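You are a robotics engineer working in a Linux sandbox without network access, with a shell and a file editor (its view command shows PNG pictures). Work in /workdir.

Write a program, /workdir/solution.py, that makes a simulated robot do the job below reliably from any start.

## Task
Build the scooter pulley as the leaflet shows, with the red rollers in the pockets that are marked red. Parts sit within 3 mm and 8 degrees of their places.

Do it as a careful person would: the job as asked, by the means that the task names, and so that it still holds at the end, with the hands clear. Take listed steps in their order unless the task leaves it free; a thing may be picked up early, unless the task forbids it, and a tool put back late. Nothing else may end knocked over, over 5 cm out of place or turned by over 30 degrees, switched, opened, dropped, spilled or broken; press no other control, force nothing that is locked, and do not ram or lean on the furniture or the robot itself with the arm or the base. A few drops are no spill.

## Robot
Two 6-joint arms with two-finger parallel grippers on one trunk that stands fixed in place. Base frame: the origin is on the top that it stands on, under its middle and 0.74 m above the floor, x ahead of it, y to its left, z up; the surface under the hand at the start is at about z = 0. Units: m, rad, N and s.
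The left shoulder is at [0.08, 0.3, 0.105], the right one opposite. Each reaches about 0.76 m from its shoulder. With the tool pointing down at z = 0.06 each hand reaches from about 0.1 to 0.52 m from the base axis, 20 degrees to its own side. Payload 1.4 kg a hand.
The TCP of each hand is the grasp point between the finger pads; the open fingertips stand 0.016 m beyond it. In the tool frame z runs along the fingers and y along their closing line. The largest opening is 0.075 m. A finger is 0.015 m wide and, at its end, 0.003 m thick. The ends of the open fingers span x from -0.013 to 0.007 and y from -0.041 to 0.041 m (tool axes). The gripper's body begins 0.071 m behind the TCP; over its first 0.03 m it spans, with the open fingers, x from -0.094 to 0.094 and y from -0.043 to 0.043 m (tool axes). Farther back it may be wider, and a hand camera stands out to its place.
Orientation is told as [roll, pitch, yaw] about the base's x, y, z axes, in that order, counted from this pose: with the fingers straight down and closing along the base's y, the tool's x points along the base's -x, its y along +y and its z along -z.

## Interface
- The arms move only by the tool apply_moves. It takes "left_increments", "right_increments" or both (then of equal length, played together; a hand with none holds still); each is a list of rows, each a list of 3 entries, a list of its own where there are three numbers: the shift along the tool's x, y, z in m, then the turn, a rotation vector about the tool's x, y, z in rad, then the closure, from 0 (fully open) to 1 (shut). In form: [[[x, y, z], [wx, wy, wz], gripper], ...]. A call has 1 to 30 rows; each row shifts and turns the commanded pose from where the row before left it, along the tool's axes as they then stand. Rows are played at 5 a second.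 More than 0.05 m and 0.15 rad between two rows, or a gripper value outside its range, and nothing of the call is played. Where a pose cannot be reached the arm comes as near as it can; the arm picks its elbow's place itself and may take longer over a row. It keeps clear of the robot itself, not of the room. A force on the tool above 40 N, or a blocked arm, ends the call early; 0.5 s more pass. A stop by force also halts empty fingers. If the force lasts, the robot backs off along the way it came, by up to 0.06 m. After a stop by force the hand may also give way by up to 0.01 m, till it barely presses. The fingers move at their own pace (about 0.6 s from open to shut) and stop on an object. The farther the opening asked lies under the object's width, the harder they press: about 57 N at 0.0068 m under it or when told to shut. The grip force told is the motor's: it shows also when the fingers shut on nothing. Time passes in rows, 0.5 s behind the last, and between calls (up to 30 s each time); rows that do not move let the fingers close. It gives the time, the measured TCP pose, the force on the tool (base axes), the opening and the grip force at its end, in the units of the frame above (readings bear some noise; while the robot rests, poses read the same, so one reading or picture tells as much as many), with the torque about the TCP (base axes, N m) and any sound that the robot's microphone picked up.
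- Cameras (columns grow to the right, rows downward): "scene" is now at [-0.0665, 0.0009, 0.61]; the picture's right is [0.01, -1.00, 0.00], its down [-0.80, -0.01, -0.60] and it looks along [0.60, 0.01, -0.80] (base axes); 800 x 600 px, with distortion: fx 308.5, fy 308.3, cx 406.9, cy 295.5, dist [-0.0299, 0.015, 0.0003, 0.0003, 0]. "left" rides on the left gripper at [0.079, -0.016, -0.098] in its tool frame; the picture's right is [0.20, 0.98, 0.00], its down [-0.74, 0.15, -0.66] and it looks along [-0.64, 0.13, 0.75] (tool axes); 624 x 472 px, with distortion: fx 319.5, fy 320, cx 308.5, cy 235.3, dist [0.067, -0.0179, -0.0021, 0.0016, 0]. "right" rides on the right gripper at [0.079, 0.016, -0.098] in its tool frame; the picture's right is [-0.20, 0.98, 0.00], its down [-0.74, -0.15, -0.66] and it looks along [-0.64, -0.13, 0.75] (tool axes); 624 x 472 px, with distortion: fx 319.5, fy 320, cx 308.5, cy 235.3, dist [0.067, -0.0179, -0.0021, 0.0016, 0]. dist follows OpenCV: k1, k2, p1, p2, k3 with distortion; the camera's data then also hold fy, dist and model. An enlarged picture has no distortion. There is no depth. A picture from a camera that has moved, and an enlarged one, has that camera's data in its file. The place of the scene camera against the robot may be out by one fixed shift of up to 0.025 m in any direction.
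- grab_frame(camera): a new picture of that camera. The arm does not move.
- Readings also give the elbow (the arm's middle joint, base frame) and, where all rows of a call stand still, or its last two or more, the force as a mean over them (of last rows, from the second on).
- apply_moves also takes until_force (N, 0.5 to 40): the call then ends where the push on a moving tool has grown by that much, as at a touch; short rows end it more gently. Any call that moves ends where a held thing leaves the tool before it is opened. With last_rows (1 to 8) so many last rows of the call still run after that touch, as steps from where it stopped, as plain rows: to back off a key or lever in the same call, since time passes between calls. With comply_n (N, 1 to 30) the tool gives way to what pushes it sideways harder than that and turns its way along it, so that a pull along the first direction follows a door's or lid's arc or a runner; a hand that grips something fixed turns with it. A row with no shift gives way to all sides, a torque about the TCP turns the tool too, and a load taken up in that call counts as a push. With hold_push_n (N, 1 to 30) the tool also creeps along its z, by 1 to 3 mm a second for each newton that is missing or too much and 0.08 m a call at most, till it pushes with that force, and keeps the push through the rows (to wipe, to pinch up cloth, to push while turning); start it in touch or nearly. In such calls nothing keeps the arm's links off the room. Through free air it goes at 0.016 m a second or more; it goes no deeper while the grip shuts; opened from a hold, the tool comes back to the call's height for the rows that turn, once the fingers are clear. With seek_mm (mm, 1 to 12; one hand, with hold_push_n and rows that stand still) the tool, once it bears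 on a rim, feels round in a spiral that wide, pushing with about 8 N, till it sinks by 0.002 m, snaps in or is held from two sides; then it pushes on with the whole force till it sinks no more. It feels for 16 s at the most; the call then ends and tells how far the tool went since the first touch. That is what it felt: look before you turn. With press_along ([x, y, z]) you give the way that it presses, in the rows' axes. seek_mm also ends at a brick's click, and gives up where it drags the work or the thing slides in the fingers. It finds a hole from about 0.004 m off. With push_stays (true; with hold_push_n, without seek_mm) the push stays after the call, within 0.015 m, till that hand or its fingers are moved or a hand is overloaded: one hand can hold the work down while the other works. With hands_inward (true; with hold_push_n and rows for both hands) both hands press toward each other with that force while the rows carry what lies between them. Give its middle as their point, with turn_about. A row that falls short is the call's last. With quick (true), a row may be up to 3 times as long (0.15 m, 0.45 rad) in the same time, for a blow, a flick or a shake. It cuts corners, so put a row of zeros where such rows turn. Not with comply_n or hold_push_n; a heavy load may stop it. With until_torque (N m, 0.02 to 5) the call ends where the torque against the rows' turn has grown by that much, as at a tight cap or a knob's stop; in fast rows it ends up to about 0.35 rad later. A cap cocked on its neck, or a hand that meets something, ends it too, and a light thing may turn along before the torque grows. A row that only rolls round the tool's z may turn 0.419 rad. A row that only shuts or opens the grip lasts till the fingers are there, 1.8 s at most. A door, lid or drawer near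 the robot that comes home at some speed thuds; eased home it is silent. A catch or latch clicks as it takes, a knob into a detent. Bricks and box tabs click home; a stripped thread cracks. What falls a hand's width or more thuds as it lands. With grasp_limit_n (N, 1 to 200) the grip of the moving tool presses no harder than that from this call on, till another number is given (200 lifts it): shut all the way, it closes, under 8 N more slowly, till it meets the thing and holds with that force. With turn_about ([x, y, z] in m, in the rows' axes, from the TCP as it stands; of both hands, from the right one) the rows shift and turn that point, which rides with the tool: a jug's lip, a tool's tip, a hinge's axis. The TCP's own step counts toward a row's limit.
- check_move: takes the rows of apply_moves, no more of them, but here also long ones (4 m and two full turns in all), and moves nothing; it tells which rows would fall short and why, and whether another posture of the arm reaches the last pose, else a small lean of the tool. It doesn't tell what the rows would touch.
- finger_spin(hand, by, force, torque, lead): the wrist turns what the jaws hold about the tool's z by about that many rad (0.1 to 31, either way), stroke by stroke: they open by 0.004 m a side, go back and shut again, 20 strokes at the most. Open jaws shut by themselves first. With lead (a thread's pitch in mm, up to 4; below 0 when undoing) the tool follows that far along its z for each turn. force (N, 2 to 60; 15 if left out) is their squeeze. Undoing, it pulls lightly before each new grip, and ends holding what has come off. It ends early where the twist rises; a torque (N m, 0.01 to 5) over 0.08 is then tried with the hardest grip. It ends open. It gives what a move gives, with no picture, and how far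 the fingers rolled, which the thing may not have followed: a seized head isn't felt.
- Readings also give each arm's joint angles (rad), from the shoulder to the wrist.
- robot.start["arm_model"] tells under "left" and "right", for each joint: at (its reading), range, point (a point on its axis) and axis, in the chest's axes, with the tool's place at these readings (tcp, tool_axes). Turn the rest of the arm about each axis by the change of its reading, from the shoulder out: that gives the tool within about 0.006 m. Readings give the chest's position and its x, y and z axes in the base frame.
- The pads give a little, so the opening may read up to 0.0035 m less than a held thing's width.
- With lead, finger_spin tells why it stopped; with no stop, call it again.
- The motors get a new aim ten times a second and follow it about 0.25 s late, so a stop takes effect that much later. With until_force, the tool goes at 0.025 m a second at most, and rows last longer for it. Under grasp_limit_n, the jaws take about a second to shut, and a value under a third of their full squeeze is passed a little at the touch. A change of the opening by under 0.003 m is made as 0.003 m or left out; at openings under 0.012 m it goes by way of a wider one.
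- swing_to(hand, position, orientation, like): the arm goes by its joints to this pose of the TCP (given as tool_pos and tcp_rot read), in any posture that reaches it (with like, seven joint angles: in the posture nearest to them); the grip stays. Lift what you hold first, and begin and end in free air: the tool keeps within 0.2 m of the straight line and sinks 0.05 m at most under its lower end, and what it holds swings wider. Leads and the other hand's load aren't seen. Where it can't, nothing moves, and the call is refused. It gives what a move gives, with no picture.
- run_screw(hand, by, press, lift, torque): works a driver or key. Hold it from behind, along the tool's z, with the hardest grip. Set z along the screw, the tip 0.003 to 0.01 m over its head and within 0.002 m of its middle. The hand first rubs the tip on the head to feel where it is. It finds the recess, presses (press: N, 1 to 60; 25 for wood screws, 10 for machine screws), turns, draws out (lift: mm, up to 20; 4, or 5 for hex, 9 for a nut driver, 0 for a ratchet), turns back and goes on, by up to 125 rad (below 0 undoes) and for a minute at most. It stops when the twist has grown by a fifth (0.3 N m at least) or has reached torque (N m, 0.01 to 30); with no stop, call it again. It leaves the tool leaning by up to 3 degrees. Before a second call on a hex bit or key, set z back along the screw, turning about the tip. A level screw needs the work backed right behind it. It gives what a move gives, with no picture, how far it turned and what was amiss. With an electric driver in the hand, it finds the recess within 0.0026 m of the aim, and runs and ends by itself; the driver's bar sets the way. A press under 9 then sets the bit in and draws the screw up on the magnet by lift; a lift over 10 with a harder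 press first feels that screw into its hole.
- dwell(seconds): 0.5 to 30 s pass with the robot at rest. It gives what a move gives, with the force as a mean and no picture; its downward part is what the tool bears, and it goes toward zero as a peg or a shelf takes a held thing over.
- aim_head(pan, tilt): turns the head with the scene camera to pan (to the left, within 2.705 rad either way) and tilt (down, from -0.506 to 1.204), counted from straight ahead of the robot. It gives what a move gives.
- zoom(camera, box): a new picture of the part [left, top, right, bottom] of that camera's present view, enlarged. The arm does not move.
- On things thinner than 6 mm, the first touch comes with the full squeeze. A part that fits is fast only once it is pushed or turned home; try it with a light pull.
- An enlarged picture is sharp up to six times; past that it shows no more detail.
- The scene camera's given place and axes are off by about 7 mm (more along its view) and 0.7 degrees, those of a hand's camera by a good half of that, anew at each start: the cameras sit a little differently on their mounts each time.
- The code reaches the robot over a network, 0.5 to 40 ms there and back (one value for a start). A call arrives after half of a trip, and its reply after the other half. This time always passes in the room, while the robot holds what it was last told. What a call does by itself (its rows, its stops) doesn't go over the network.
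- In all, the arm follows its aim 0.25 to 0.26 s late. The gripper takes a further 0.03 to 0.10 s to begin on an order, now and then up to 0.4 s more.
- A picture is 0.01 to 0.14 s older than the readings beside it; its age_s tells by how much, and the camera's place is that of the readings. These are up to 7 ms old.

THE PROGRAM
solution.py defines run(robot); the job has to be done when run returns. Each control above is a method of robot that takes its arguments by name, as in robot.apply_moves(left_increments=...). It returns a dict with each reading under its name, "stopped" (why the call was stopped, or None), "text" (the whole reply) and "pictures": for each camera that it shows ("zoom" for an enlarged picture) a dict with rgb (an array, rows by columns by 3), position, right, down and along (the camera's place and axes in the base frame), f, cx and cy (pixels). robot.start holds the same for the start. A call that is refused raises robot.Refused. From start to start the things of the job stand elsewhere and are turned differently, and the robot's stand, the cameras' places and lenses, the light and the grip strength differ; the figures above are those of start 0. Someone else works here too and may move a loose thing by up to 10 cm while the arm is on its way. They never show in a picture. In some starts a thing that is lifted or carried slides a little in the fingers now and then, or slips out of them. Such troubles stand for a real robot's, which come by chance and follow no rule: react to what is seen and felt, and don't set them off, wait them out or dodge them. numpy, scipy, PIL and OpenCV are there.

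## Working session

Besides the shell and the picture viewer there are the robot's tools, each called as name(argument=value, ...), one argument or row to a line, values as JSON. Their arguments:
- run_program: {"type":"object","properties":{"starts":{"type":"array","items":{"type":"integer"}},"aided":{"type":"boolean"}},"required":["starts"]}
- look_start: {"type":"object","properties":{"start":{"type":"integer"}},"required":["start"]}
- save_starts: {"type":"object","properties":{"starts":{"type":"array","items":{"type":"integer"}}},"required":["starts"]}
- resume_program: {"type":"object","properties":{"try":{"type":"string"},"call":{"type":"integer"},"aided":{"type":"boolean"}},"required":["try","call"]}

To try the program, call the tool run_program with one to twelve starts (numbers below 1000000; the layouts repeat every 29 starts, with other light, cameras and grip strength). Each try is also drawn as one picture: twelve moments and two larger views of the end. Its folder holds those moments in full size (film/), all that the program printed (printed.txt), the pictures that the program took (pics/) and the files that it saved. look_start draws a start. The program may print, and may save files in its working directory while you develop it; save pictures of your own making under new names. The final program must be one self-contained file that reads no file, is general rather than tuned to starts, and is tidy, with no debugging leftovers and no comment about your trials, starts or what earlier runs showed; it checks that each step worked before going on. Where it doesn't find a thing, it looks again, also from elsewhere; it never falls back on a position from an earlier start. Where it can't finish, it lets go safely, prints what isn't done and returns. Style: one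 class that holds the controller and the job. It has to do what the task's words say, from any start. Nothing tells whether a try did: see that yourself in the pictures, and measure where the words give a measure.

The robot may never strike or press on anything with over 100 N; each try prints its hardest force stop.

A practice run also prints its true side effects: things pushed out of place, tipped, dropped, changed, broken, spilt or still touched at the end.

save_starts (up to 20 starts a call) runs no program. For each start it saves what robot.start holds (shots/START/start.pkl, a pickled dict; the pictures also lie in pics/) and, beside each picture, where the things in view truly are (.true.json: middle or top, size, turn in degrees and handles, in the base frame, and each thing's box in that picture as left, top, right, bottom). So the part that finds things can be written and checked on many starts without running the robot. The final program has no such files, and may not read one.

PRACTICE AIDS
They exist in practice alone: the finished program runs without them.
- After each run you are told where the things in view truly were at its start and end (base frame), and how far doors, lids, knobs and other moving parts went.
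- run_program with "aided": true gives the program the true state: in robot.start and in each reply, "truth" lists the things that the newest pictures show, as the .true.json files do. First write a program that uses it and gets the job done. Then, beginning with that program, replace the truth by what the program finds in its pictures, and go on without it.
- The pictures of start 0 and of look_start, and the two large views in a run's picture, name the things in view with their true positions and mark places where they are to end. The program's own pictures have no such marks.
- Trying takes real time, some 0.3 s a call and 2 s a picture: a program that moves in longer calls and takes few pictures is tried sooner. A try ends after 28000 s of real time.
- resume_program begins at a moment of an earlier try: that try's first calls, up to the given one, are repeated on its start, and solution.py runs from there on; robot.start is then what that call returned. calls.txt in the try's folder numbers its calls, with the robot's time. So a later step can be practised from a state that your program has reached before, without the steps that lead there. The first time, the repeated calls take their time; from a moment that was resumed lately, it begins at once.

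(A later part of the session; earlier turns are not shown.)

```bash
cd /workdir && cat src/40_finding.py src/50_room.py
```

```text
# ---------------------------------------------------------------- finding things in a picture
# view.camera is the camera's pose in the room, view.screens are the faces known to stand in the way.

def colour_mask(view, colour, distance):
    """The pixels of a colour; a roller's brass core and its pale glint, at that distance, are filled in."""
    if colour not in view.slopes:
        r, g, b = np.moveaxis(np.log(cv2.GaussianBlur(view.rgb.astype(np.float32), (0, 0), 0.7) + 10), -1, 0)
        gaps = np.ones((2 * int(0.0045 * view.f[0] / distance) + 1,) * 2, np.uint8)
        if colour == "red":
            mask = (r - g > 0.62) & (g - b < 0.55 * (r - g))
            mask = cv2.morphologyEx(mask.astype(np.uint8), cv2.MORPH_CLOSE, gaps) & (r - b > 0.35)
        elif colour == "yellow":
            mask = (g - b > 0.78) & (r - g < 0.45 * (g - b))
            mask = cv2.morphologyEx(mask.astype(np.uint8), cv2.MORPH_CLOSE, gaps) & (g - b > 0.4)
        else:
            mask = (b - r > 0.42) & (b - g > 0.2)
        view.slopes[colour] = mask.astype(np.uint8)
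    return view.slopes[colour]


def painted(view, faces):
    """The pixels that faces, given in the camera's axes, cover."""
    mask = np.zeros(view.rgb.shape[:2], np.uint8)
    corners = np.round(16 * project(view, faces[(faces[:, :, 2] > 0.005).all(1)])).astype(np.int32)
    for triangle in corners:
        cv2.fillConvexPoly(mask, triangle, 1, shift=4)
    return mask


def colour_match(view, kind, T):
    """How well, from 0 to 1, a part at T (camera's axes) and the patch of its colour cover each other."""
    body = painted(view, apply(T, kind.shape.faces))
    near = cv2.dilate(body, np.ones((3, 3), np.uint8), iterations=int(0.003 * view.f[0] / T[2, 3]) + 1)
    rows, columns = np.nonzero(near)
    pick = slice(None, None, len(rows) // 1500 + 1)
    rows, columns = rows[pick], columns[pick]
    if len(rows) < 10:
        return 0.0
    coloured, covered = colour_mask(view, kind.colour, T[2, 3])[rows, columns] > 0, body[rows, columns] > 0
    front = unit(rays(view, np.c_[columns, rows])) * (np.linalg.norm(T[:3, 3]) - 0.3 * kind.size)
    shown = coloured | ~hidden(front, view.screens) & (view.rgb[rows, columns].max(1) > 40)
    return (coloured & covered).sum() / max(((coloured | covered) & shown).sum(), 1)


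def level_prior(T, shift=0.01, height=0.002, tilt=0.01, yaw=0.3):
    """Information, for nudges of T (room's axes), that it stays on its level."""
    turn = np.kron(np.eye(2), T[:3, :3])
    return turn.T @ loose([shift, shift, height], [tilt, tilt, yaw]) @ turn


def level_search(view, s, T, reach, step, grid=0.0007):
    """Shifts a shape on its level (room's axes), up to reach each way: the best score and its pose."""
    into = inv(view.camera)
    points, along = seen_outline(view, s, into @ T, view.screens, step)
    if len(points) < 12:
        return 0.0, T
    scale = view.f[0] / (into @ T)[2, 3]
    grid = max(1.2 / scale, grid)
    line = np.arange(-reach, reach + grid / 2, grid)
    shifts = np.stack(np.meshgrid(line, line, [0]), -1).reshape(-1, 3)
    pixels, normals = pixels_and_normals(view, into @ T, points, along)
    flow = np.stack([project(view, apply(into @ shifted(T, d), points)) - pixels for d in 1e-3 * np.eye(3)], 1) / 1e-3
    score = edge_score(view, grid * scale, pixels[:, None] + shifts @ flow, normals)
    return float(score.max()), shifted(T, shifts[np.argmax(score)])


def fit_in_room(view, s, T, prior, coarse=0.0012):
    """fit_pose for a pose in the room's axes; the result also holds the pose in the camera's axes."""
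    seen = inv(view.camera) @ T
    step = max(0.0008, 1.5 * seen[2, 3] / view.f[0])
    fit = fit_pose(view, s, seen, prior, view.screens, np.geomspace(coarse, 0.00022, 4 + (coarse > 0.0015)), step)
    fit.seen, fit.T = fit.T, view.camera @ fit.T
    return fit


def best_fit(view, s, guesses, reach, keep=3, **level):
    """Fits of the guesses whose outlines suit the picture best after a search on their level."""
    step = max(0.0012, np.ptp(s.faces[..., 0]) / 30)
    ranked = sorted((level_search(view, s, T, reach, step) for T in guesses), key=lambda found: -found[0])
    return [fit_in_room(view, s, T, level_prior(T, **level), 0.0016) for _, T in ranked[:keep]]


def best_slide(view, s, T, reach):
    """A fit for a camera whose own pose is known only roughly."""
    slides = []
    for yaw in np.array([-2, -1, 0, 1, 2]) * (0.02 + reach):
        seen = inv(view.camera) @ T @ pose(rz(yaw))
        slides += [slide_search(view, s, pose(seen[:3, :3], seen[:3, 3] * (1 + more * reach)), reach, None, 0.004, 0.0012)
                   for more in (-1.6, -0.8, 0, 0.8, 1.6)]
    fits = [fit_in_room(view, s, view.camera @ seen, loose(0.02, 0.1), 0.0025)
            for seen, _ in sorted(slides, key=lambda found: -found[1])[:4]]
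    return max(fits, key=lambda fit: fit.share)


def rate(view, kind, fit):
    """Gives a fit its quality: from its edges and, for coloured parts, from its colour."""
    fit.quality = fit.share
    if kind.colour and fit.count:
        fit.quality = np.sqrt(fit.share) * colour_match(view, kind, fit.seen) ** 2
    return fit


def spot(view, kind, pixel, rests, level=BOARD_TOP):
    """The best fit of a part that lies, in any of its ways, on a level at about this pixel."""
    fits = []
    for way in rests:
        middle = onto_level(view, view.camera, pixel, level + way.height)[0]
        guesses = [pose(rz(yaw) @ way.R, middle) for yaw in way.yaws]
        for fit in best_fit(view, kind.shape, guesses, 0.003 if kind.colour else 0.012, height=0.003):
            rate(view, kind, fit).quality -= 0.04 * (way is not kind.rests[0])
            fits.append(fit)
    return max(fits, key=lambda fit: fit.quality)


def on_board(board, points, margin=0.0):
    return np.all(np.abs(apply(inv(board), points)[..., :2]) < BOARD_HALF + margin, -1)


def board_spots(board, apart, margin=0.0):
    """The middles of cells that cover the board and a margin round it."""
    x, y = (np.linspace(-half, half, 2 * int(np.ceil(2 * half / apart)) + 1)[1::2] for half in BOARD_HALF + margin)
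    return apply(board, np.stack(np.meshgrid(x, y, [0]), -1).reshape(-1, 3))


def from_above(view, image, middle, reach, grid):
    """An image as it lies on the level of middle: the cells' places and what they show."""
    line = np.arange(-reach, reach, grid)
    places = middle + np.stack(np.meshgrid(line, line, [0]), -1)[:, :, 0]
    there = apply(inv(view.camera), places)
    pixels = project(view, there)
    return places, sample(image, pixels), inside(view, pixels) & (there[..., 2] > 0.5 * np.abs(there[..., :2]).max(-1))


def peaks(places, score, apart, count):
    """The places of the highest scores that lie some cells apart."""
    top = (score == cv2.dilate(score, np.ones((2 * apart + 1,) * 2, np.uint8))) & (score > 0)
    return places[top][np.argsort(-score[top])[:count]]


def grey_discs(view, level, count):
    """Places where something grey, of the size of the sheave or the plate, has light wood round it."""
    grid = 0.004
    wood = view.rgb[..., 1].astype(np.float32) - view.rgb[..., 2]
    places, wood, shown = from_above(view, wood, np.array([0.3, 0, level]), 0.7, grid)
    middle = cv2.filter2D(wood, -1, (lambda disc: disc / disc.sum())(cv2.circle(np.zeros((21, 21)), (10, 10), 10, 1, -1)))
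    wood = cv2.blur(wood, (5, 5))
    ring = [np.roll(wood, tuple(np.round(d[:2]).astype(int)), (0, 1)) for d in arc(0.072 / grid, 0, count=12)[1:]]
    return peaks(places, (np.percentile(ring, 35, axis=0) - middle).astype(np.float32) * shown, 10, count)


def candidates(view, kind, board, rests, margin):
    """Pixels at which such a part may lie on the board or within a margin round it."""
    into = inv(view.camera)
    if kind is PLATE:
        places = grey_discs(view, BOARD_TOP + 0.008, 3)
    elif kind is BOSS:
        cells = board_spots(board, 0.06, margin)
        cells = cells[inside(view, project(view, apply(into, cells)))]
        found = [level_search(view, kind.shape, pose(rz(yaw) @ way.R, cell + way.height * UP), 0.042, 0.003, 0.0012)
                 for way in rests for yaw in way.yaws for cell in cells]
        places = np.reshape([T[:3, 3] for _, T in sorted(found, key=lambda f: -f[0])], (-1, 3))
    else:
        distance = apply(into, onto_level(view, view.camera, view.size / 2, BOARD_TOP))[0, 2]
        mask = cv2.morphologyEx(colour_mask(view, kind.colour, distance), cv2.MORPH_CLOSE, np.ones((5, 5), np.uint8))
        stats = cv2.connectedComponentsWithStats(mask)[2]
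        places = onto_level(view, view.camera, stats[:, :2] + (stats[:, 2:4] - 1) / 2, BOARD_TOP + 0.008)
        area = stats[:, 4] * (apply(into, places)[:, 2] / view.f[0] / kind.size) ** 2
        places = places[(area > 0.5) & (area < 5)]
    places = apply(into, places[on_board(board, places, margin)])
    return project(view, places[~hidden(places, view.screens, 0.05)])


def marked_pockets(view, seen):
    """Which of the six pockets have a red mark on the rim."""
    marks = apply(seen, arc(0.0495, 0.0244, count=6)[:6])
    r, g, _ = sample(cv2.blur(np.log(view.rgb.astype(np.float32) + 10), (3, 3)), project(view, marks)[None])[0].T
    return [k for k in range(6) if r[k] - g[k] > np.min(r - g) + 0.4]


def find_board(view, sheave):
    """The board's pose; its fixture holds the sheave a little off its middle."""
    guesses = [pose(rz(yaw), sheave[:3, 3]) @ pose(None, [0, 0.02, 0]) for yaw in np.radians(np.arange(0, 360, 1.5))]
    _, T = max((level_search(view, BOARD, T, 0.005, 0.012) for T in guesses), key=lambda found: found[0])
    return fit_in_room(view, BOARD, T, level_prior(T, height=0.003), 0.006)


def find_leaflet(view, board):
    """The pose of the leaflet's stand, which is behind the board."""
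    guesses = [board @ pose(rz(yaw), [x, 0.26, -BOARD_TOP]) for x in np.arange(-0.2, 0.21, 0.04) for yaw in (-0.04, 0, 0.04)]
    _, T = max((level_search(view, LEAFLET, T, 0.025, 0.01) for T in guesses), key=lambda found: found[0])
    return fit_in_room(view, LEAFLET, T, level_prior(T, height=0.003), 0.006)


# ---------------------------------------------------------------- where the hand truly is
# arm.errors: six joint offsets, six sags per N m, a nudge of the tool and a shift of the arm's foot.

ERROR_SPREADS = np.r_[0.03, 0.012, 0.012, 0.04, 0.04, 0.04, 0.001, 0.002, 0.002, 0.01, 0.01, 0.01,
                      0.004, 0.002, 0.002, 0.008, 0.008, 0.008, 0.02, 0.02, 0.002]
MASSES = ((1, [0, 0, 0.13], 1.47), (2, [0.12, 0, 0.055], 0.98), (3, [0.03, 0, -0.06], 0.47),
          (4, [0, 0, -0.03], 0.4), (5, [0, 0, -0.09], 0.6))


def joint_errors(arm, angles):
    frames = link_frames(arm.name, angles)
    loads = np.zeros(np.shape(angles))
    for link, middle, mass in MASSES:
        at = frames[link][..., :3, :] @ np.r_[middle, 1]
        for k, T in enumerate(frames[:link + 1]):
            loads[..., k] += (np.cross(at - T[..., :3, 3], -9.81 * mass * UP) * T[..., :3, AXES[k]]).sum(-1)
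    return arm.errors[:6] + loads * arm.errors[6:12]


def tool_at(arm, angles):
    """The tool's pose in the room when the joints read these angles."""
    T = forward(arm.name, angles + joint_errors(arm, angles))
    return shifted(nudge(T, arm.errors[12:18]), arm.errors[18:])


def angles_for(arm, T):
    """The readings that put the tool at T in the room, and how far they stay inside the limits."""
    true, room = inverse(arm.name, shifted(T, -arm.errors[18:]) @ inv(nudge(np.eye(4), arm.errors[12:18])))
    angles = true - joint_errors(arm, true - arm.errors[:6])
    return angles, np.minimum(room + 0.05, inverse(arm.name, forward(arm.name, angles))[1])


def calibrated(arm, sights, sheave):
    """The errors that best explain sights of the sheave: pairs of readings and of its pose in the camera."""
    angles = np.array([a for a, _ in sights])

    def misses(errors):
        tools = tool_at(Record(name=arm.name, errors=errors), angles)
        miss = np.array([between(sheave, T @ arm.eye @ seen) for T, (_, seen) in zip(tools, sights)])
        return np.r_[(miss / np.repeat([0.0005, 0.003], 3)).ravel(), errors / ERROR_SPREADS]

    return least_squares(misses, arm.errors, x_scale=ERROR_SPREADS, loss="soft_l1", f_scale=3).x


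def lifted(hand, angles, height, tilt=2.0):
    """The angles with the TCP straight above; the tool tilts outward (rad/m), which keeps it in reach."""
    T = forward(hand, angles)
    T[..., :3, :3] = forward(hand, angles - [0, tilt * height, 0, 0, 0, 0])[..., :3, :3]
    return inverse(hand, shifted(T, height * UP))[0]


def raised(hand, angles, height):
    """The angles with the TCP straight above, and the tool tilted no more than the joints' limits ask."""
    options = np.array([lifted(hand, angles, height, tilt) for tilt in (0, 1, 2, 3)])
    return options[np.argmax(np.minimum(inverse(hand, forward(hand, options))[1], 0.02))]


def run_up(hand, angles, height):
    """Angles a little above, from which every joint has to slide to get back: a joint that sticks can't be aimed."""
    back, J = raised(hand, angles, height) - angles, jacobian(hand, angles)
    least = np.array([0.008, 0.016, 0.01, 0.01, 0.014, 0.01])
    ways = np.r_[1, np.sign(back[1:4]), -np.sign(J[:2, 0] @ J[:2, 4]), -np.sign(angles[5])]
    return angles + np.where(np.abs(back) < least, ways * least, back)


# ---------------------------------------------------------------- keeping clear
# The robot is a set of balls (x, y, z, radius); small things are upright pillars (x, y, top, radius).

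LINK_BALLS = ((1, [[0, 0, z, 0.04] for z in (0.06, 0.11, 0.16, 0.21)]),
              (2, [[0, 0, 0, 0.055], [0.04, 0, 0.05, 0.045]] + [[x, 0, 0.06, 0.04] for x in (0.1, 0.15, 0.2)]),
              (3, [[0, 0, 0, 0.048], [0.06, 0, -0.03, 0.042], [0.065, 0, -0.074, 0.045], [0, 0, -0.074, 0.044]]))
FINGER_BALLS = np.array([[0.5, 1.5, 14.5, 1.5], [-4.6, 1.5, 14.3, 1.5], [-9.7, 1.5, 14, 1.5], [-0.5, 2.3, 5, 2.5],
                         [-9, 2.3, 5, 2.5], [-17, 2.3, 5, 2.5], [-1.5, 3.5, -7, 3.5], [-14, 3.5, -7, 3.5],
                         [-26, 3.5, -7, 3.5], [-4, 7, -24, 7], [-20, 7, -24, 7], [-37, 7, -24, 7], [-62, 9, -41, 8]])


def hand_balls(hand, gap):
    """The balls of the hand in the tool's frame, the fingers first."""
    finger = FINGER_BALLS + [0, 500 * gap, 0, 0]
    body = np.array([[x, max(500 * gap + 10, 28), -58, 19] for x in (-76, -44, -10)])
    rest_of_it = [[-76, 0, -60, 19], [-10, 0, -60, 19], [-44, 0, -90, 36], [-44, 0, -125, 36],
                  [20, -6 * SIDE[hand], -92, 14], [52, -12 * SIDE[hand], -100, 14], [88, -18 * SIDE[hand], -108, 26]]
    return np.r_[finger, finger * [1, -1, 1, 1], body, body * [1, -1, 1, 1], rest_of_it] / 1000


def carried(T, balls):
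    """Balls as they ride with poses T."""
    balls = np.asarray(balls, float)
    middles = balls[:, :3] @ np.swapaxes(T[..., :3, :3], -1, -2) + T[..., None, :3, 3]
    return np.concatenate([middles, np.broadcast_to(balls[:, 3:], middles.shape[:-1] + (1,))], -1)


def arm_balls(arm, angles, gap):
    """The balls of the links and those of the hand, in the room."""
    frames = link_frames(arm.name, angles + arm.errors[:6])
    links = [carried(shifted(frames[link], arm.errors[18:]), balls) for link, balls in LINK_BALLS]
    return np.concatenate(links, -2), carried(tool_at(arm, angles), hand_balls(arm.name, gap))


def off_balls(balls, others):
    apart = np.linalg.norm(balls[..., :, None, :3] - others[..., None, :, :3], axis=-1)
    return (apart - balls[..., :, None, 3] - others[..., None, :, 3]).min((-1, -2))


def off_pillars(balls, pillars):
    d = balls[..., None, :3] - pillars[:, :3]
    beside, above = np.hypot(d[..., 0], d[..., 1]) - pillars[:, 3], d[..., 2]
    apart = np.where((beside > 0) & (above > 0), np.hypot(beside, above), np.maximum(beside, above))
    return (apart - balls[..., None, 3]).min((-1, -2))


def off_leaflet(balls, leaflet):
    """Clearance from the leaflet's stand and from the wall behind it."""
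    x, y, z = np.moveaxis(apply(inv(leaflet), balls[..., :3]), -1, 0)
    out = np.stack([np.abs(x) - 0.21, z - 0.265, 0.488 * z - 0.873 * (y + 0.096)])
    stand = np.linalg.norm(np.maximum(out, 0), axis=0) + np.minimum(out.max(0), 0)
    return (np.minimum(stand, 0.11 - y) - balls[..., 3]).min(-1) - 0.005


def in_shade(eye, spots, balls):
    """Which spots the balls hide from the eye."""
    aside = np.linalg.norm(np.cross(balls[..., None, :3] - eye, unit(spots - eye)), axis=-1)
    return (aside < balls[..., 3:] + 0.01).any(-2)


def pillars_round(radius, start, count, top, size):
    return np.c_[arc(radius, top, start, start + 2 * np.pi, count)[1:], np.full(count, size)] / 1000


SHEAVE_PILLARS = np.r_[[[0, 0, 0.0225, 0.052], [0, 0, 0.028, 0.016]], pillars_round(40.5, np.pi / 6, 3, 43, 3),
                       pillars_round(47, np.pi / 6, 3, 43, 3)]
BOARD_PILLARS = np.r_[pillars_round(60, np.pi / 4, 4, 14, 12) - [0, 0.02, 0, 0], [[-0.135, 0.025, 0.008, 0.007]]]
HOLDERS = np.array([[-235, 35, 7, 25]] + [[x + dx, y, 3, 2.5] for x in (-235, -180, -125, 125, 180, 235)
                                          for dx in (-4.5, 0, 4.5) for y in (-93.5, -76.5)]) / 1000


def part_pillars(kind, T):
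    if kind is PLATE:
        return carried(T, [[0, 0, 0.003, 0.046], [0, 0, 0.015, 0.013]])
    corners = kind.shape.faces.reshape(-1, 3) @ T[:3, :3].T
    return np.r_[T[:3, 3] + corners[:, 2].max() * UP, np.hypot(*corners[:, :2].T).max()][None]


def beside_pillars(points, pillars):
    return (np.linalg.norm(points[:, None, :2] - pillars[:, :2], axis=-1) - pillars[:, 3]).min(1)


def resampled(points, lengths, count):
    """Points at even steps along a line whose pieces have these lengths."""
    run = np.r_[0, np.cumsum(lengths + 1e-9)]
    return np.array([np.interp(np.linspace(0, run[-1], count), run, column) for column in points.T]).T


def open_route(board, pillars, start, end, size):
    """A way, seen from above, that keeps a part of this size over bare board wherever it can."""
    low, high = np.minimum(start, end) - 0.12, np.maximum(start, end) + 0.12
    cells = np.r_[[start, end], np.mgrid[low[0]:high[0]:0.004, low[1]:high[1]:0.004].reshape(2, -1).T]
    risk = 1 + 10 * (1 - beside_pillars(cells, pillars) / (size + 0.015)).clip(0, 1) ** 2
    risk += 5 * ~on_board(board, np.insert(cells, 2, BOARD_TOP, 1), -0.04)
    tree = KDTree(cells)
    links = tree.sparse_distance_matrix(tree, 0.0092, output_type="coo_matrix")
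    links.data *= risk[links.row] + risk[links.col]
    onward, way = dijkstra(links, indices=1, return_predecessors=True)[1], [0]
    while way[-1] != 1:
        way.append(onward[way[-1]])
    return gaussian_filter1d(cells[[0] * 4 + way + [1] * 4], 1.0, axis=0)


def bearing_load(arm, angles, load, places):
    """Angles, with the wrist's posture as in those given, that bring a point of the tool's frame to places."""
    angles = np.array(np.broadcast_to(angles, places.shape[:-1] + (6,)))
    for _ in range(4):
        T = tool_at(arm, angles)
        T[..., :3, 3] = places - T[..., :3, :3] @ load
        solved, room = angles_for(arm, T)
        angles[..., 0] = solved[..., 0]
    return solved, room


def eased(count):
    """Shares of the way, row by row, for a move that starts and ends gently."""
    return (1 - np.cos(np.pi * np.arange(1, count + 1) / count))[:, None] / 2


def curve(start, via, end, shares):
    """Angles on the parabola that runs from start through via to end."""
    return start + shares * (end - start) + 4 * shares * (1 - shares) * (via - (start + end) / 2)[..., None, :]


def paced(hand, start, end, stride, via=None):
    """The fewest rows of angles from start to end in which no step is longer than stride or turns too far."""
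    via = (start + end) / 2 if via is None else via
    for count in range(2, 200):
        angles = curve(start, via, end, eased(count))
        T = forward(hand, np.r_[[start], angles])
        turns = turn_between(T[1:], T[:-1])
        if np.linalg.norm(np.diff(T[:, :3, 3], axis=0), axis=1).max() < stride and turns.max() < 0.14:
            break
    return angles
```

```bash
cd /workdir && cat src/55_grasps.py; sed -n 1,270p src/60_class.py
```

```text
# ---------------------------------------------------------------- grasps and seats

FINGERTIP = np.array([-0.0046, 0, 0.0158])
PITCHES = np.radians(np.arange(-49, 50, 7))
HOVER = 0.03
CRUISE = 0.11
SKIM = 0.008
ASTRAY = 0.2
PLATE_HEIGHT = 0.028
RELAY_COST = 4.0


def grasp(yaw, pitch, height):
    """The tool's pose over a part's origin, with the middle of the fingertips at that height."""
    R = upright(yaw) @ ry(pitch)
    return pose(R, height * UP - R @ FINGERTIP)


def grasps_of(kind):
    """The tool's poses in a part's frame (but for the turns that leave the part as it is), and the width held."""
    if kind is BOSS:
        return np.array([grasp(0, pitch, 0.004) for pitch in PITCHES]), 0.024
    if kind is PLATE:
        return np.array([grasp(yaw, pitch, 0.007 + 0.004 * abs(pitch))
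                         for yaw in np.radians(range(0, 120, 12)) for pitch in PITCHES]), 0.026
    if kind is SHOE:
        return np.array([grasp(yaw, pitch, 0.0005 + 0.003 * abs(pitch)) for yaw in (0, np.pi) for pitch in PITCHES]), 0.016
    return np.array([pose(rx(np.pi / 2)) @ shifted(grasp(0, 0, -0.0005), [0.001, 0, 0])]), 0.014


def carrying_grasps(part):
    """Tool poses (room's axes) that take a part any way it lies, though not fit for its seat: pairs of poses and width."""
    kind, turns = part.kind, (part.T @ part.kind.alike)[:, :3, :3]
    middle = apply(part.T, 0.011 * UP * (kind is PLATE))
    ground = apply(part.T, kind.shape.faces)[..., 2].min() + 0.003 * (kind is PLATE)
    families = []
    for line, width in kind.spans:
        lines = np.r_[turns @ line, -turns @ line]
        lines = lines[np.abs(lines[:, 2]) < 0.2]
        poses = []
        for yaw in np.unique(np.round(np.arctan2(-lines[:, 0], lines[:, 1]) / 0.03)) * 0.03:
            for pitch in np.radians(np.arange(-70, 71, 7)):
                T = shifted(grasp(yaw, pitch, 0), middle) @ pose(None, 0.003 * UP)
                corner = apply(T, FINGERTIP)[2] - 0.0066 * abs(np.sin(pitch))
                poses.append(shifted(T, max(ground + 0.002 - corner, 0) * UP))
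        families += [(np.array(poses), width / 1000)] * bool(poses)
    return families


def quarter_turns(kind, way):
    """How many quarter turns a way to lie is from the one in which the part is picked up for its seat."""
    return round(np.arccos(np.clip(way.R[2] @ kind.rests[0].R[2], -1, 1)) / (np.pi / 2))


def righting_costs(kind, grasps):
    """How far from its proper way to lie a part stays when it is set down from these grasps (part's frame)."""
    costs = []
    for way in kind.rests:
        ups = way.R[2] @ kind.alike[:, :3, :3]
        tilt = np.arccos(np.clip(-grasps[:, :3, 2] @ ups.T, -1, 1))
        level = np.abs(grasps[:, :3, 1] @ ups.T) < 0.25
        costs.append(np.where(level & (tilt < 0.87), 2 * tilt ** 2 + 6 * quarter_turns(kind, way), 15 + tilt).min(1))
    return np.min(costs, 0)


def cheapest(arm, part, T, cost, width, direct):
    """The plan to take a part at the cheapest of the tool poses T; an arm that is yet to be calibrated costs more."""
    best = np.unravel_index(np.argmin(cost), cost.shape)
    return Record(cost=cost[best] + 1.5 * (not arm.calibrated), arm=arm, part=part, grasp=inv(part.T) @ T[best],
                  width=width, direct=direct)


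def seat(kind, turn, radii, heights, slack, play, R=None):
    """A part's place in the sheave's frame, at a turn in degrees; all lengths in mm.

    radii: where the part's origin goes in and where it ends.
    heights: where it is lined up, where the seat has caught it, where it is let go and where it ends.
    slack: the shifts outward, sideways and up and the three turns (degrees) that pass in lining it up.
    play: how far the part may be taken to lie off its end, sideways and in height, when it is looked at.
    """
    axes = pose(rz(np.radians(turn))) @ pose(None, [radii[0] / 1000, 0, 0])
    entry, caught, release, home = np.array(heights) / 1000
    return Record(kind=kind, axes=axes, T=axes @ pose(R), entry=entry, caught=caught, release=release,
                  home=axes @ pose(R, [(radii[1] - radii[0]) / 1000, 0, home]), play=np.array(play) / 1000,
                  slack=np.r_[np.array(slack[:3]) / 1000, np.radians(slack[3:])])


def seats_of(marked):
    seats = [seat(BOSS, 0, (0, 0), (43.2, 34, 28, 14), (0.7, 0.7, 9, 2, 2, 90), (0.1, 4))]
    seats += [seat(RED if k in marked else YELLOW, 60 * k, (27.5, 25.4), (33.1, 28.6, 25.5, 19), (2, 0.7, 9, 3, 90, 3),
                   (2, 1), rx(np.pi / 2)) for k in range(6)]
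    seats += [seat(PLATE, 30, (0, 0), (29, 29, 29, 28), (0.35, 0.35, 1.8, 1.5, 1.5, 0.35), (2, 4))]
    return seats + [seat(SHOE, turn, (37.5, 40.5), (52.5, 35.6, 33, 33.5), (1.8, 0.7, 9, 2.5, 3, 2.5), (1, 4))
                    for turn in (30, 150, 270)]


def off_seat(place, target, T):
    """Where a part at T (sheave's frame) is, and how it is turned from its target, in the seat's axes."""
    into = inv(place.axes)
    return np.r_[(into @ T)[:3, 3], into[:3, :3] @ rotvec(T[:3, :3] @ target[:3, :3].T)]


def seated(place, T):
    """Whether a part at T (sheave's frame) sits in its seat."""
    turn = turn_between(T @ place.kind.alike, place.home).min()
    return np.linalg.norm((T - place.home)[:3, 3].clip([-1, -1, 0])) < 0.0024 and turn < np.radians(9)


def notch_offset(plate, place):
    """How far outward and sideways the plate's notch lies from the middle of a shoe's seat."""
    notches = apply(inv(place.home) @ plate, arc(0.0405, 0, count=3))[:, :2]
    return notches[np.argmin(np.hypot(*notches.T))]


def notch_fits(plate, place):
    outward, sideways = notch_offset(plate, place)
    return outward < 0.0009 and abs(sideways) < 0.0012


def load_balls(kind, held):
    """The balls of a held part in the tool's frame."""
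    if kind is PLATE:
        return carried(held, np.c_[np.r_[arc(0.041, 0, count=16), arc(0.02, 0, count=6)], np.full(24, 0.006)])
    return carried(held, [[0, 0, 0, kind.size]])


# ---------------------------------------------------------------- the controller and the job

class PulleyBuilder:
    def __init__(self, robot):
        self.robot = robot
        self.state = robot.start
        self.scene = view_of(robot.start["pictures"]["scene"])
        self.arms = [self.new_arm(name) for name in SIDE]
        self.random = np.random.default_rng(0)
        self.sheave = self.board = self.leaflet = self.working = None
        self.sheave_shape = sheave_shape()
        self.open_seats = []
        self.built = []
        self.lying = []

    def new_arm(self, name):
        view, tool = view_of(self.state["pictures"][name]), told_pose(self.state, name)
        return Record(name=name, view=view, eye=inv(tool) @ view.told, command=tool, closure=0.0, held=None,
                      errors=np.zeros(len(ERROR_SPREADS)), calibrated=False, adrift=False,
                      bias=np.zeros(6), lag=np.array([0.0045, 0.013, 0.007, 0.0055, 0.007, 0.005]))

    # ------------------------------------------------------------ moving

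    def angles(self, arm):
        return told_angles(self.state, arm.name)

    def tool(self, arm):
        return tool_at(arm, self.angles(arm))

    def gap(self, arm):
        return self.state[arm.name + "_finger_gap"]

    def other(self, arm):
        return self.arms[arm is self.arms[0]]

    def play(self, arm, aims):
        """Commands rows of joint angles."""
        aims = np.clip(aims, LOWEST + 0.006, HIGHEST - 0.006)
        for first in range(0, len(aims), 30):
            rows = []
            for T in forward(arm.name, aims[first:first + 30]):
                step, arm.command = between(arm.command, T), T
                rows.append([step[:3].tolist(), step[3:].tolist(), arm.closure])
            self.state = self.robot.apply_moves(**{arm.name + "_increments": rows})
            if self.state["stopped"] or "out of reach" in self.state["text"]:
                arm.command, arm.bias, arm.adrift = forward(arm.name, self.angles(arm)), np.zeros(6), True
                raise RuntimeError(f"a move ended early: {self.state['stopped'] or 'out of reach'}")

    def settle(self, arm):
        """Rows add up small errors; a swing on the spot ties the robot's command to the one kept here."""
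        angles = np.clip(self.angles(arm), LOWEST + 0.01, HIGHEST - 0.01)
        T = forward(arm.name, angles)
        turn = Rotation.from_matrix(T[:3, :3] @ TOOL[:3, :3].T).as_euler("xyz")
        try:
            self.state = self.robot.swing_to(hand=arm.name, position=T[:3, 3].tolist(), orientation=turn.tolist(),
                                             like=as_told(angles, arm.name))
        except self.robot.Refused:
            if not arm.adrift:
                return
        arm.command, arm.bias, arm.adrift = T, np.zeros(6), False

    def aim(self, arm):
        return inverse(arm.name, arm.command)[0]

    def move(self, arm, legs, learn=0.0):
        """Moves through legs of (angles, stride, via). Each joint is aimed past its goal by what friction holds back.

        learn is the share of the miss at the end that is made up for in the moves to come.
        """
        at, aims = self.angles(arm), []
        for goal, stride, via in legs:
            way = goal - (at if via is None else curve(at, via, goal, np.array([[0.8]]))[0])
            heading = np.sign(way) * (np.abs(way) > arm.lag / 3)
            aims += aims[-1:]
            aims += list(paced(arm.name, aims[-1] if aims else self.aim(arm), goal + arm.bias + arm.lag * heading, stride, via))
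            at = goal
        self.play(arm, aims)
        arm.bias += learn * np.clip(at - self.angles(arm), -0.03, 0.03)

    def set_gap(self, arm, gap):
        arm.closure = float(np.clip(1 - gap / 0.075, 0, 1))

    def grip(self, arm, gap):
        self.set_gap(arm, gap)
        self.play(arm, [self.aim(arm)] * 2)

    def pillars(self, without):
        things = [part_pillars(part.kind, part.T) for part in self.lying if part is not without]
        things += [part_pillars(part.kind, self.sheave @ part.T) for part in self.built
                   if part.kind is PLATE or part.kind is SHOE]
        return np.concatenate(things + [carried(self.sheave, SHEAVE_PILLARS), carried(self.board, BOARD_PILLARS)])

    def bumps(self):
        return np.r_[self.pillars(None), carried(self.board, HOLDERS)]

    def clearance(self, arm, angles, gap, without=None, load=None):
        """How far the arm stays from everything but the part named; load: balls that the hand carries.

        The other arm doesn't count while it is the one at work: it is parked before this one moves.
        """
        links, hand = arm_balls(arm, angles, gap)
        if load is not None:
            hand = np.concatenate([hand, carried(tool_at(arm, angles), load)], -2)
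        whole, other = np.concatenate([links, hand], -2), self.other(arm)
        foot = pose(None, arm.errors[18:])
        stands = carried(foot, [[0, 0, 0.05, 0.055], [0.06, 0.3, 0.13, 0.055], [0.06, -0.3, 0.13, 0.055]])
        ground = BOARD_TOP * (self.board is None or on_board(self.board, hand[..., :3], hand[..., 3:] + 0.002))
        apart = [(hand[..., 2] - hand[..., 3] - ground).min(-1),
                 off_pillars(hand, stands),
                 off_pillars(whole, carried(foot, [[-0.01, 0, 0.7, 0.05]])),
                 off_balls(hand, links[..., :8, :])]
        if other is not self.working:
            apart += [off_balls(whole, np.concatenate(arm_balls(other, self.angles(other), self.gap(other)))) - 0.02]
        if self.leaflet is not None:
            apart += [off_pillars(hand, self.pillars(without)), off_leaflet(whole, self.leaflet)]
        return np.min(apart, 0)

    def at_cruise(self, arm, angles):
        """The angles as far up toward the cruising height as the arm goes freely."""
        climb = CRUISE - tool_at(arm, angles)[2, 3]
        options = np.array([lifted(arm.name, angles, share * max(climb, 0), tilt)
                            for share in (1, 0.6, 0.3, 0) for tilt in (2, 0, 4)])
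        free = np.minimum(self.clearance(arm, options, self.gap(arm)), 0.01)
        return options[np.argmax(free - (inverse(arm.name, forward(arm.name, options))[1] < 0.015))]

    def way_between(self, arm, start, end):
        """Angles to pass through, so that the arm keeps clear and the hand stays near the straight line."""
        gap = max(self.gap(arm), 0.075 * (1 - arm.closure))
        load = arm.held and load_balls(arm.held.kind, arm.held.T)
        shares = np.linspace(0, 1, 21)[:, None]
        ends = forward(arm.name, np.array([start, end]))[:, :3, 3]
        straight = ends[0] + shares * (ends[1] - ends[0])
        via, spread = (start + end) / 2, 0.05 + 0.2 * min(np.abs(end - start).max(), 1.5)
        for attempt in range(12):
            vias = via + spread * 0.8 ** attempt * np.r_[np.zeros((1, 6)), self.random.normal(size=(30, 6))]
            angles = curve(start, vias, end, shares)
            T = forward(arm.name, angles)
            free = self.clearance(arm, angles, gap, load=load)
            outside = np.maximum(LOWEST + 0.02 - angles, angles - HIGHEST + 0.02).max(-1)
            outside = np.maximum(outside, 0.02 - inverse(arm.name, T)[1]).clip(0)
            stray = np.linalg.norm(T[..., :3, 3] - straight, axis=-1).max(-1)
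            cost = (3000 * (0.025 - free).clip(0) ** 2 + 30 * outside).sum(-1) + 4 * stray
            cost += 0.3 * np.linalg.norm(vias - (start + end) / 2, axis=-1)
            best = np.argmin(cost)
            via = vias[best]
            clear = free[best].min() > min(0.012, free[best, [0, -1]].min() - 0.002) and not outside[best, 1:-1].any()
            if clear and (attempt > 2 or stray[best] < 0.02):
                return via
        if free[best].min() < min(0.002, free[best, 0] - 0.001):
            raise RuntimeError("there is no clear way for the arm")
        return via

    def rise(self, arm):
        self.move(arm, [(self.at_cruise(arm, self.angles(arm)), 0.02, None)])
        self.settle(arm)

    def travel(self, arm, goal):
        """Up, across and down to the goal's angles."""
        if arm.adrift:
            self.rise(arm)
        start, end = self.at_cruise(arm, self.angles(arm)), self.at_cruise(arm, goal)
        via = self.way_between(arm, start, end)
        self.move(arm, [(start, 0.02, None), (end, 0.03 if arm.held else 0.045, via)])
        self.settle(arm)
        if np.abs(goal - end).max() > 1e-4:
            self.move(arm, [(goal, 0.012, None)])

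    def skim(self, arm, route, goal, tilt):
        """Angles that take the held part along a route as low as the arm clears everything; None where it can't.

        On the way the tool tilts outward by up to tilt, which keeps it in reach.
        """
        load, balls = arm.held.T[:3, 3], load_balls(arm.held.kind, arm.held.T)
        lengths = np.linalg.norm(np.diff(route, axis=0), axis=1)
        count = int(lengths.sum() / 0.008) + 10
        route, run = resampled(route, lengths, count), np.linspace(0, lengths.sum(), count)
        via = (self.angles(arm) + goal) / 2 - [0, tilt, 0, 0, 0, 0]
        postures = curve(self.angles(arm), via, goal, np.r_[[[0]], eased(count - 1)])
        heights = np.arange(0.02, 0.15, 0.004)
        angles, room = bearing_load(arm, postures, load, np.stack([np.insert(route, 2, height, 1) for height in heights]))
        free = np.array([self.clearance(arm, level, self.gap(arm), load=balls) for level in angles]) > SKIM
        free &= off_pillars(carried(tool_at(arm, angles), balls), carried(self.board, HOLDERS)) > SKIM / 3
        lowest = heights[np.argmax(free, 0)]
        apart = (np.abs(run - run[:, None]) - 0.008).clip(0)
        angles, room = bearing_load(arm, postures, load, np.c_[route, (lowest - 1.5 * apart).max(1)])
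        if room.min() > 0.005 and self.clearance(arm, angles, self.gap(arm), load=balls).min() > SKIM / 2:
            return angles
        return None

    def carry(self, arm, goal):
        """Brings the held part to the goal's angles slowly and low, so that little happens if it slips out."""
        if arm.adrift:
            self.settle(arm)
        ends = np.array([(tool_at(arm, angles) @ arm.held.T)[:2, 3] for angles in (self.angles(arm), goal)])
        routes = open_route(self.board, self.bumps(), *ends, arm.held.kind.size), ends
        for way in (self.skim(arm, route, goal, tilt) for route in routes for tilt in (0, 0.15, 0.3)):
            if way is not None:
                self.follow(arm, np.r_[[self.angles(arm)], way, [goal]])
                self.settle(arm)
                return
        self.travel(arm, goal)

    def follow(self, arm, way):
        """Moves along a line of angles at a slow and even pace."""
        T = forward(arm.name, way)
        rows = np.maximum(np.linalg.norm(np.diff(T[:, :3, 3], axis=0), axis=1) / 0.009, turn_between(T[1:], T[:-1]) / 0.09)
        way = resampled(way, rows, int(rows.sum()) + 3)
        self.play(arm, (way + arm.bias + arm.lag * np.tanh(np.gradient(way, axis=0) / 0.002))[1:])

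    def land(self, arm, goal, near=0.0012, hop=0.013):
        """Comes down on the goal's angles from a little above, till the readings agree."""
        for _ in range(4):
            self.move(arm, [(run_up(arm.name, goal, hop), 0.01, None), (goal, 0.006, None)], learn=0.4)
            miss = (self.tool(arm) - tool_at(arm, goal))[:3, 3]
            if np.linalg.norm(miss * [1, 1, 0.4]) < near:
                break

    def park(self, arm):
        """Folds the arm where it neither hides the board from the scene camera nor is near it."""
        now = self.angles(arm)
        options = np.array([[turn, shoulder, elbow, -shoulder - elbow - 0.35, 0, 0] for turn in np.arange(-2, 2.1, 0.2)
                            for shoulder, elbow in ((-0.6, 0.6), (-0.3, 0.5), (-0.05, 0.45))])
        cost = 0.02 * np.abs(options - now).sum(1) + 100 * (0.04 - self.clearance(arm, options, self.gap(arm))).clip(0)
        if self.board is not None:
            balls = np.concatenate(arm_balls(arm, options, self.gap(arm)), -2)
            spots = board_spots(self.board, 0.03)
            cost += 10 * in_shade(self.scene.camera[:3, 3], spots, balls).mean(1)
            cost -= 2 * np.linalg.norm(balls[..., None, :2] - spots[:, :2], axis=-1).min(-1).mean(-1) - options[:, 1]
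        goal = options[np.argmin(cost)]
        if np.abs(goal - now).max() > 0.1:
            self.travel(arm, goal)
        if arm is self.working:
            self.working = None

    def park_both(self):
        for arm in sorted(self.arms, key=lambda arm: arm is not self.working):
            self.park(arm)

    # ------------------------------------------------------------ looking

    def zoom(self, camera, wide, points):
        """An enlarged picture that holds the points (camera's axes)."""
        pixels = np.clip(project(wide, points), 0, wide.size)
        low, high = pixels.min(0), pixels.max(0)
        half = wide.size / 2 * np.clip(((high - low) / wide.size).max(), 1 / 6, 0.9)
        middle = np.clip((low + high) / 2, half, wide.size - half)
        box = [int(edge) for edge in np.r_[middle - half, middle + half]]
        return view_of(self.robot.zoom(camera=camera, box=box)["pictures"]["zoom"])

    def scene_look(self, points):
        view = self.zoom("scene", self.scene, apply(inv(self.scene.camera), points))
        view.camera = self.scene.camera
        return view

    def hand_look(self, arm, points):
        camera = self.tool(arm) @ arm.eye
        view = self.zoom(arm.name, arm.view, apply(inv(camera), points))
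        view.camera, view.screens = camera, apply(inv(arm.eye), fingers_shape(self.gap(arm)).faces)
        return view

    def find_sheave(self):
        """Finds the sheave, its marks, the board and the leaflet with the scene camera."""
        for place in grey_discs(self.scene, BOARD_TOP + 0.02, 5):
            view = self.scene_look(ball_round(place, 0.07))
            guesses = [pose(rz(yaw), place - 0.02 * UP) for yaw in np.radians(range(0, 120, 5))]
            fits = best_fit(view, self.sheave_shape, guesses, 0.02, keep=4, height=0.03, shift=0.03, tilt=0.02)
            fit = max(fits, key=lambda f: f.share)
            marked = marked_pockets(view, fit.seen)
            if fit.share < 0.45 or len(marked) != RED.count:
                continue
```

```bash
cd /workdir && sed -n 271,504p src/60_class.py
```

```text
            drop = (BOARD_TOP - fit.T[2, 3]) * UP
            self.scene.camera = shifted(self.scene.camera, drop)
            self.sheave = pose(rz(yaw_of(fit.T)), fit.T[:3, 3] + drop)
            self.sheave_shape, self.open_seats = sheave_shape(marked), seats_of(marked)
            self.board = levelled(find_board(self.scene, self.sheave).T, BOARD_TOP)
            self.leaflet = levelled(find_leaflet(self.scene, self.board).T, 0)
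            return True
        return False

    def missing(self, kind):
        return sum(s.kind is kind for s in self.open_seats) - sum(part.kind is kind for part in self.lying)

    def known(self, view, kind, pixel):
        """Whether a line of sight leads to something that is on the map already."""
        things = [(self.sheave @ part.T, part.kind) for part in self.built if part.kind is kind]
        things += [(part.T, part.kind) for part in self.lying]
        balls = [np.r_[T[:3, 3], 0.7 * max(other.size, kind.size)] for T, other in things]
        if kind is RED:
            balls += [np.r_[mark, 0.006] for mark in apply(self.sheave, arc(0.05, 0.023, count=6))]
        if kind.colour is None:
            balls.append(np.r_[apply(self.sheave, 0.02 * UP), 0.052])
        balls = carried(inv(view.camera), np.reshape(balls, (-1, 4)))
        return (np.linalg.norm(np.cross(balls[:, :3], unit(rays(view, pixel))), axis=1) < balls[:, 3]).any()

    def levels_under(self, view, kind, pixel):
        """The heights of what may bear a part that is seen at this pixel: the table, the board or the pulley."""
        tops = [0.031] if self.plate() else [0.043, 0.028] if kind is PLATE else [0.0225, 0.017, 0.01]
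        return [BOARD_TOP * on_board(self.board, onto_level(view, view.camera, pixel, BOARD_TOP + 0.008)[0])] + [
            BOARD_TOP + top for top in tops if self.on_sheave(onto_level(view, view.camera, pixel, BOARD_TOP + top + 0.008)[0])]

    def on_sheave(self, point):
        return np.linalg.norm(point[:2] - self.sheave[:2, 3]) < 0.05

    def plate(self):
        return next((part for part in self.built if part.kind is PLATE), None)

    def solids(self, parts):
        """The faces of parts, in the sheave's frame."""
        return [shape(apply(part.T, part.kind.shape.faces)) for part in parts]

    def screened(self, view):
        """The view, told of the pulley and of the leaflet that stand in its way."""
        faces = np.r_[apply(self.sheave, joined(self.sheave_shape, *self.solids(self.built)).faces),
                      apply(self.leaflet, fan(LEAFLET.lines[:, 0]).faces)]
        return Record(**{**vars(view), "screens": np.r_[view.screens, apply(inv(view.camera), faces)]})

    def gather(self, views, kind, margin=0.0):
        """Adds the parts of a kind that pictures show lying about to the map."""
        for rests in [[way] for way in kind.rests] if kind is BOSS else [kind.rests]:
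            found = []
            for view in map(self.screened, views if self.missing(kind) else []):
                pixels = []
                for pixel in candidates(view, kind, self.board, rests, margin):
                    place = onto_level(view, view.camera, pixel, BOARD_TOP + 0.012)[0]
                    whole = inside(view, project(view, apply(inv(view.camera), ball_round(place, kind.size)))).all()
                    if whole and not self.known(view, kind, pixel):
                        pixels.append(pixel)
                found += [(spot(view, kind, pixel, rests, level), view)
                          for pixel in pixels[:kind.count + 4] for level in self.levels_under(view, kind, pixel)]
            for fit, view in sorted(found, key=lambda pair: -pair[0].quality):
                new = not self.known(view, kind, project(view, fit.seen[:3, 3]))
                if new and fit.quality > kind.enough and self.missing(kind) > 0:
                    self.lying.append(Record(kind=kind, T=fit.T, quality=fit.quality))

    def survey(self):
        """Maps the parts on the board with the scene camera."""
        self.park_both()
        self.lying = []
        views = [self.scene_look(apply(self.board, [[x + dx, y, 0.01] for dx in (-0.13, 0.13) for y in (-0.15, 0.15)]))
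                 for x in (-0.24, 0, 0.24)]
        for kind in (PLATE, RED, YELLOW, SHOE, BOSS):
            self.gather(views, kind)

    def search(self, kind):
        """Looks for a part that the survey doesn't show: on the table round the board, then with the hands' cameras."""
        eye = self.scene.camera[:3, 3]
        for cell in board_spots(self.board, 0.3, ASTRAY):
            if not self.at_hand(kind) and inside(self.scene, project(self.scene, apply(inv(self.scene.camera), cell))):
                self.gather([self.scene_look(cell + arc(0.2, 0, count=8))], kind, ASTRAY)
        cells = board_spots(self.board, 0.12, ASTRAY / 2)
        balls = np.concatenate([part for arm in self.arms for part in arm_balls(arm, self.angles(arm), self.gap(arm))])
        unseen = np.mean([in_shade(eye, cells + shift, balls) for shift in arc(0.05, 0, count=6)], 0)
        order = np.argsort(-2 * unseen - on_board(self.board, cells), kind="stable")
        for cell in [apply(self.sheave, 0.02 * UP), *cells[order]]:
            if self.at_hand(kind):
                return
            arm = self.visit(cell)
            if arm:
                self.gather([self.hand_look(arm, cell + arc(0.1, 0, count=8))], kind, ASTRAY)
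        if not self.at_hand(kind):
            raise RuntimeError(f"no {kind.name} is to be seen")

    def stations(self, arm, middle, roll, tilt=0.1, lean=0.0, back=0.2):
        """Angles, the least tilted first, from which the hand's camera sees a point and the arm keeps clear."""
        bearing = np.arctan2(middle[1] - LINKS[0, 1] * SIDE[arm.name], middle[0] - LINKS[0, 0])
        options = []
        for more in np.arange(0, 0.8, 0.1):
            R = rz(bearing) @ ry(-tilt - more) @ rx(lean) @ upright(roll)
            T = pose(R, middle - R @ (arm.eye[:3, 3] + back * unit(np.array([-0.42, 0.1 * SIDE[arm.name], 0.9]))))
            options.append(shifted(T, max(0, back - 0.09 - T[2, 3]) * UP))
        angles, room = angles_for(arm, np.array(options))
        return angles[(room > 0.05) & (self.clearance(arm, angles, 0.075) > 0.015)]

    def visit(self, middle):
        """Brings a hand's camera to where it sees a point; gives the arm, if one gets there."""
        for arm in sorted(self.arms, key=lambda arm: (arm is not self.working, not arm.calibrated)):
            options = np.concatenate([self.stations(arm, middle, roll)[:1] for roll in np.arange(-1.5, 1.6, 0.5)])
            if len(options):
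                self.engage(arm)
                self.set_gap(arm, 0.075)
                self.travel(arm, min(options, key=lambda angles: np.abs(angles - self.angles(arm)).sum()))
                return arm
        return None

    def calibrate(self, arm):
        """Learns where the camera sits by the fingers and how the joints are off, from sights of the sheave."""
        self.set_gap(arm, 0.075)
        if self.other(arm).calibrated:
            arm.errors[18:] = self.other(arm).errors[18:]
        middle, sights = apply(self.sheave, 0.02 * UP), []
        whole = joined(self.sheave_shape, *self.solids(self.built))
        for stance in ((0, 0.1, 0, 0.215), (1.1, 0, 0.2, 0.19), (1.7, 0.35, -0.1, 0.19),
                       (-0.3, 0.4, 0, 0.19), (-1.1, 0, -0.2, 0.19), (-1.7, 0.35, 0.1, 0.19)):
            for angles in self.stations(arm, middle, *stance)[:1]:
                self.travel(arm, angles)
                view = self.hand_look(arm, np.r_[ball_round(middle, 0.065 if sights else 0.09), self.fingertips(arm)])
                if not sights:
                    self.find_fingers(arm, view)
                fit = best_slide(view, whole, self.sheave, 0.02 if sights else 0.06)
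                if fit.share > 0.45:
                    sights.append((self.angles(arm), fit.seen))
                    arm.errors = calibrated(arm, sights, levelled(self.sheave, BOARD_TOP))
        if len(sights) < 3:
            raise RuntimeError("the hand's camera does not find the sheave")
        arm.calibrated = True

    def fingertips(self, arm):
        half = self.gap(arm) / 2 + 0.012
        return apply(self.tool(arm), [[-0.01, y, z] for y in (-half, half) for z in (-0.015, 0.02)])

    def find_fingers(self, arm, view):
        fingers = fingers_shape(self.gap(arm))
        seen, _ = slide_search(view, fingers, inv(arm.eye), 0.012)
        fit = fit_pose(view, fingers, seen, loose(0.005, 0.005), spreads=(0.002, 0.0012, 0.0007, 0.0004, 0.00025))
        if fit.share > 0.4:
            arm.eye = inv(fit.T)
            view.camera, view.screens = self.tool(arm) @ arm.eye, apply(fit.T, fingers.faces)

    # ------------------------------------------------------------ planning

    def pose_costs(self, arm, T, gap, heights, without=None):
        """How awkward tool poses are, together with the way up from them; infinite where they can't be used."""
        flat = T.reshape(-1, 4, 4)
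        cost = np.full(len(flat), np.inf)
        angles, room = angles_for(arm, flat)
        open_to = np.nonzero((room > 0.025) & (flat[:, 2, 2] < -0.33))[0]
        if len(open_to):
            above = np.array([lifted(arm.name, angles[open_to], height, tilt) for height, tilt in heights])
            room = np.minimum(room[open_to], inverse(arm.name, forward(arm.name, above))[1].min(0))
            free = self.clearance(arm, above, gap, without).min(0)
            slant = np.arccos(flat[open_to, 2, :3] @ unit(arm.eye[:3, 3] - FINGERTIP))
            cost[open_to] = np.where((room > 0.025) & (free > -0.001), 1.5 * (slant - 0.45) ** 2
                                     + 2 * (1 - room / 0.12).clip(0) + 3 * (1 - free / 0.004).clip(0), np.inf)
        return cost.reshape(T.shape[:-2])

    def pick_costs(self, arm, part, T, width):
        return self.pose_costs(arm, T, width + 0.012, ((0, 0), (0.012, 2), (HOVER, 2)), part) + self.detour(arm, T)

    def place_poses(self, kind, seats, grasps, height):
        """Tool poses by grasp, seat and turn of the part."""
        targets = np.array([shifted(self.sheave @ s.T, height(s) * UP) for s in seats])
        return targets[:, None] @ kind.alike @ grasps[:, None, None]

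    def place_costs(self, arm, kind, seats, grasps, width):
        T = self.place_poses(kind, seats, grasps, lambda s: s.release + 0.002)
        rise = max(seats[0].entry - seats[0].release, 0.015 * (kind is PLATE))
        return self.pose_costs(arm, T, width + 0.005, ((0, 0), (rise + 0.004, 0), (rise + 0.02, 2)))

    def detour(self, arm, T):
        """A cost for how far tool poses are turned from the present one."""
        return turn_between(T, self.tool(arm)) * 0.1 + turn_between(T, self.tool(arm)).clip(0, 0.4)

    def direct_plans(self, arm, parts):
        """For each part, the least awkward way to take it straight to a seat."""
        kind = parts[0].kind
        grasps, width = grasps_of(kind)
        placing = self.place_costs(arm, kind, self.seats_for(kind), grasps, width).min((1, 2))
        for part in parts:
            T = part.T @ kind.alike @ grasps[:, None]
            yield cheapest(arm, part, T, self.pick_costs(arm, part, T, width) + placing[:, None], width, True)

    def relay_plans(self, arm, parts):
        """Ways to pick a part up, so as to set it down where and how it can be taken to a seat."""
        for part in parts:
            for T, width in carrying_grasps(part):
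                cost = self.pick_costs(arm, part, T, width) + righting_costs(part.kind, inv(part.T) @ T)
                yield cheapest(arm, part, T, cost + RELAY_COST, width, False)

    def plan(self, arms, parts):
        """The best way to pick up one of these parts."""
        plans = []
        for ways in (self.direct_plans, self.relay_plans):
            plans += [plan for arm in arms for plan in ways(arm, parts)]
            best = min(plans, key=lambda plan: plan.cost)
            if best.cost < RELAY_COST:
                break
        if best.cost == np.inf:
            raise RuntimeError(f"the {parts[0].kind.name} is out of reach")
        return best

    def resting_pose(self, arm):
        """Where and how to set the held part down on the board, so that it is best picked up again."""
        held, kind, count = arm.held, arm.held.kind, 3000
        spots = board_spots(self.board, 0.015)
        free = beside_pillars(spots, self.bumps())
        spots = spots[(free > kind.size + 0.02) & on_board(self.board, spots, -kind.size - 0.015)]
        ways = self.random.choice(kind.rests, count)
        poses = axis_turns(2, self.random.uniform(0, 2 * np.pi, count)) @ np.array([pose(way.R) for way in ways])
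        poses = poses @ self.random.choice(kind.alike, count)
        heights = np.array([way.height * (kind is not PLATE) for way in ways])
        poses[:, :3, 3] = self.random.choice(spots, count) + heights[:, None] * UP
        T = poses @ inv(held.T)
        usable = np.nonzero((np.abs(T[:, 2, 1]) < 0.25) & (T[:, 2, 2] < -0.33) & (angles_for(arm, T)[1] > 0.05))[0][:400]
        cost = self.pose_costs(arm, T[usable], held.width + 0.006, ((0.001, 0), (HOVER, 2)))
        cost += [6 * quarter_turns(kind, ways[k]) + 3 * np.linalg.norm((poses[k] - self.sheave)[:2, 3]) for k in usable]
        order = np.argsort(cost)[:min(np.isfinite(cost).sum(), 30)]
        if not len(order):
            return held.source
        parts = [Record(kind=kind, T=poses[usable[k]]) for k in order]
        onward = np.min([[plan.cost for plan in self.direct_plans(either, parts)] for either in self.arms], 0)
        return parts[np.argmin(0.5 * cost[order] + np.minimum(onward, 20))].T

    def seats_for(self, kind):
        return [place for place in self.open_seats if place.kind is kind]
```

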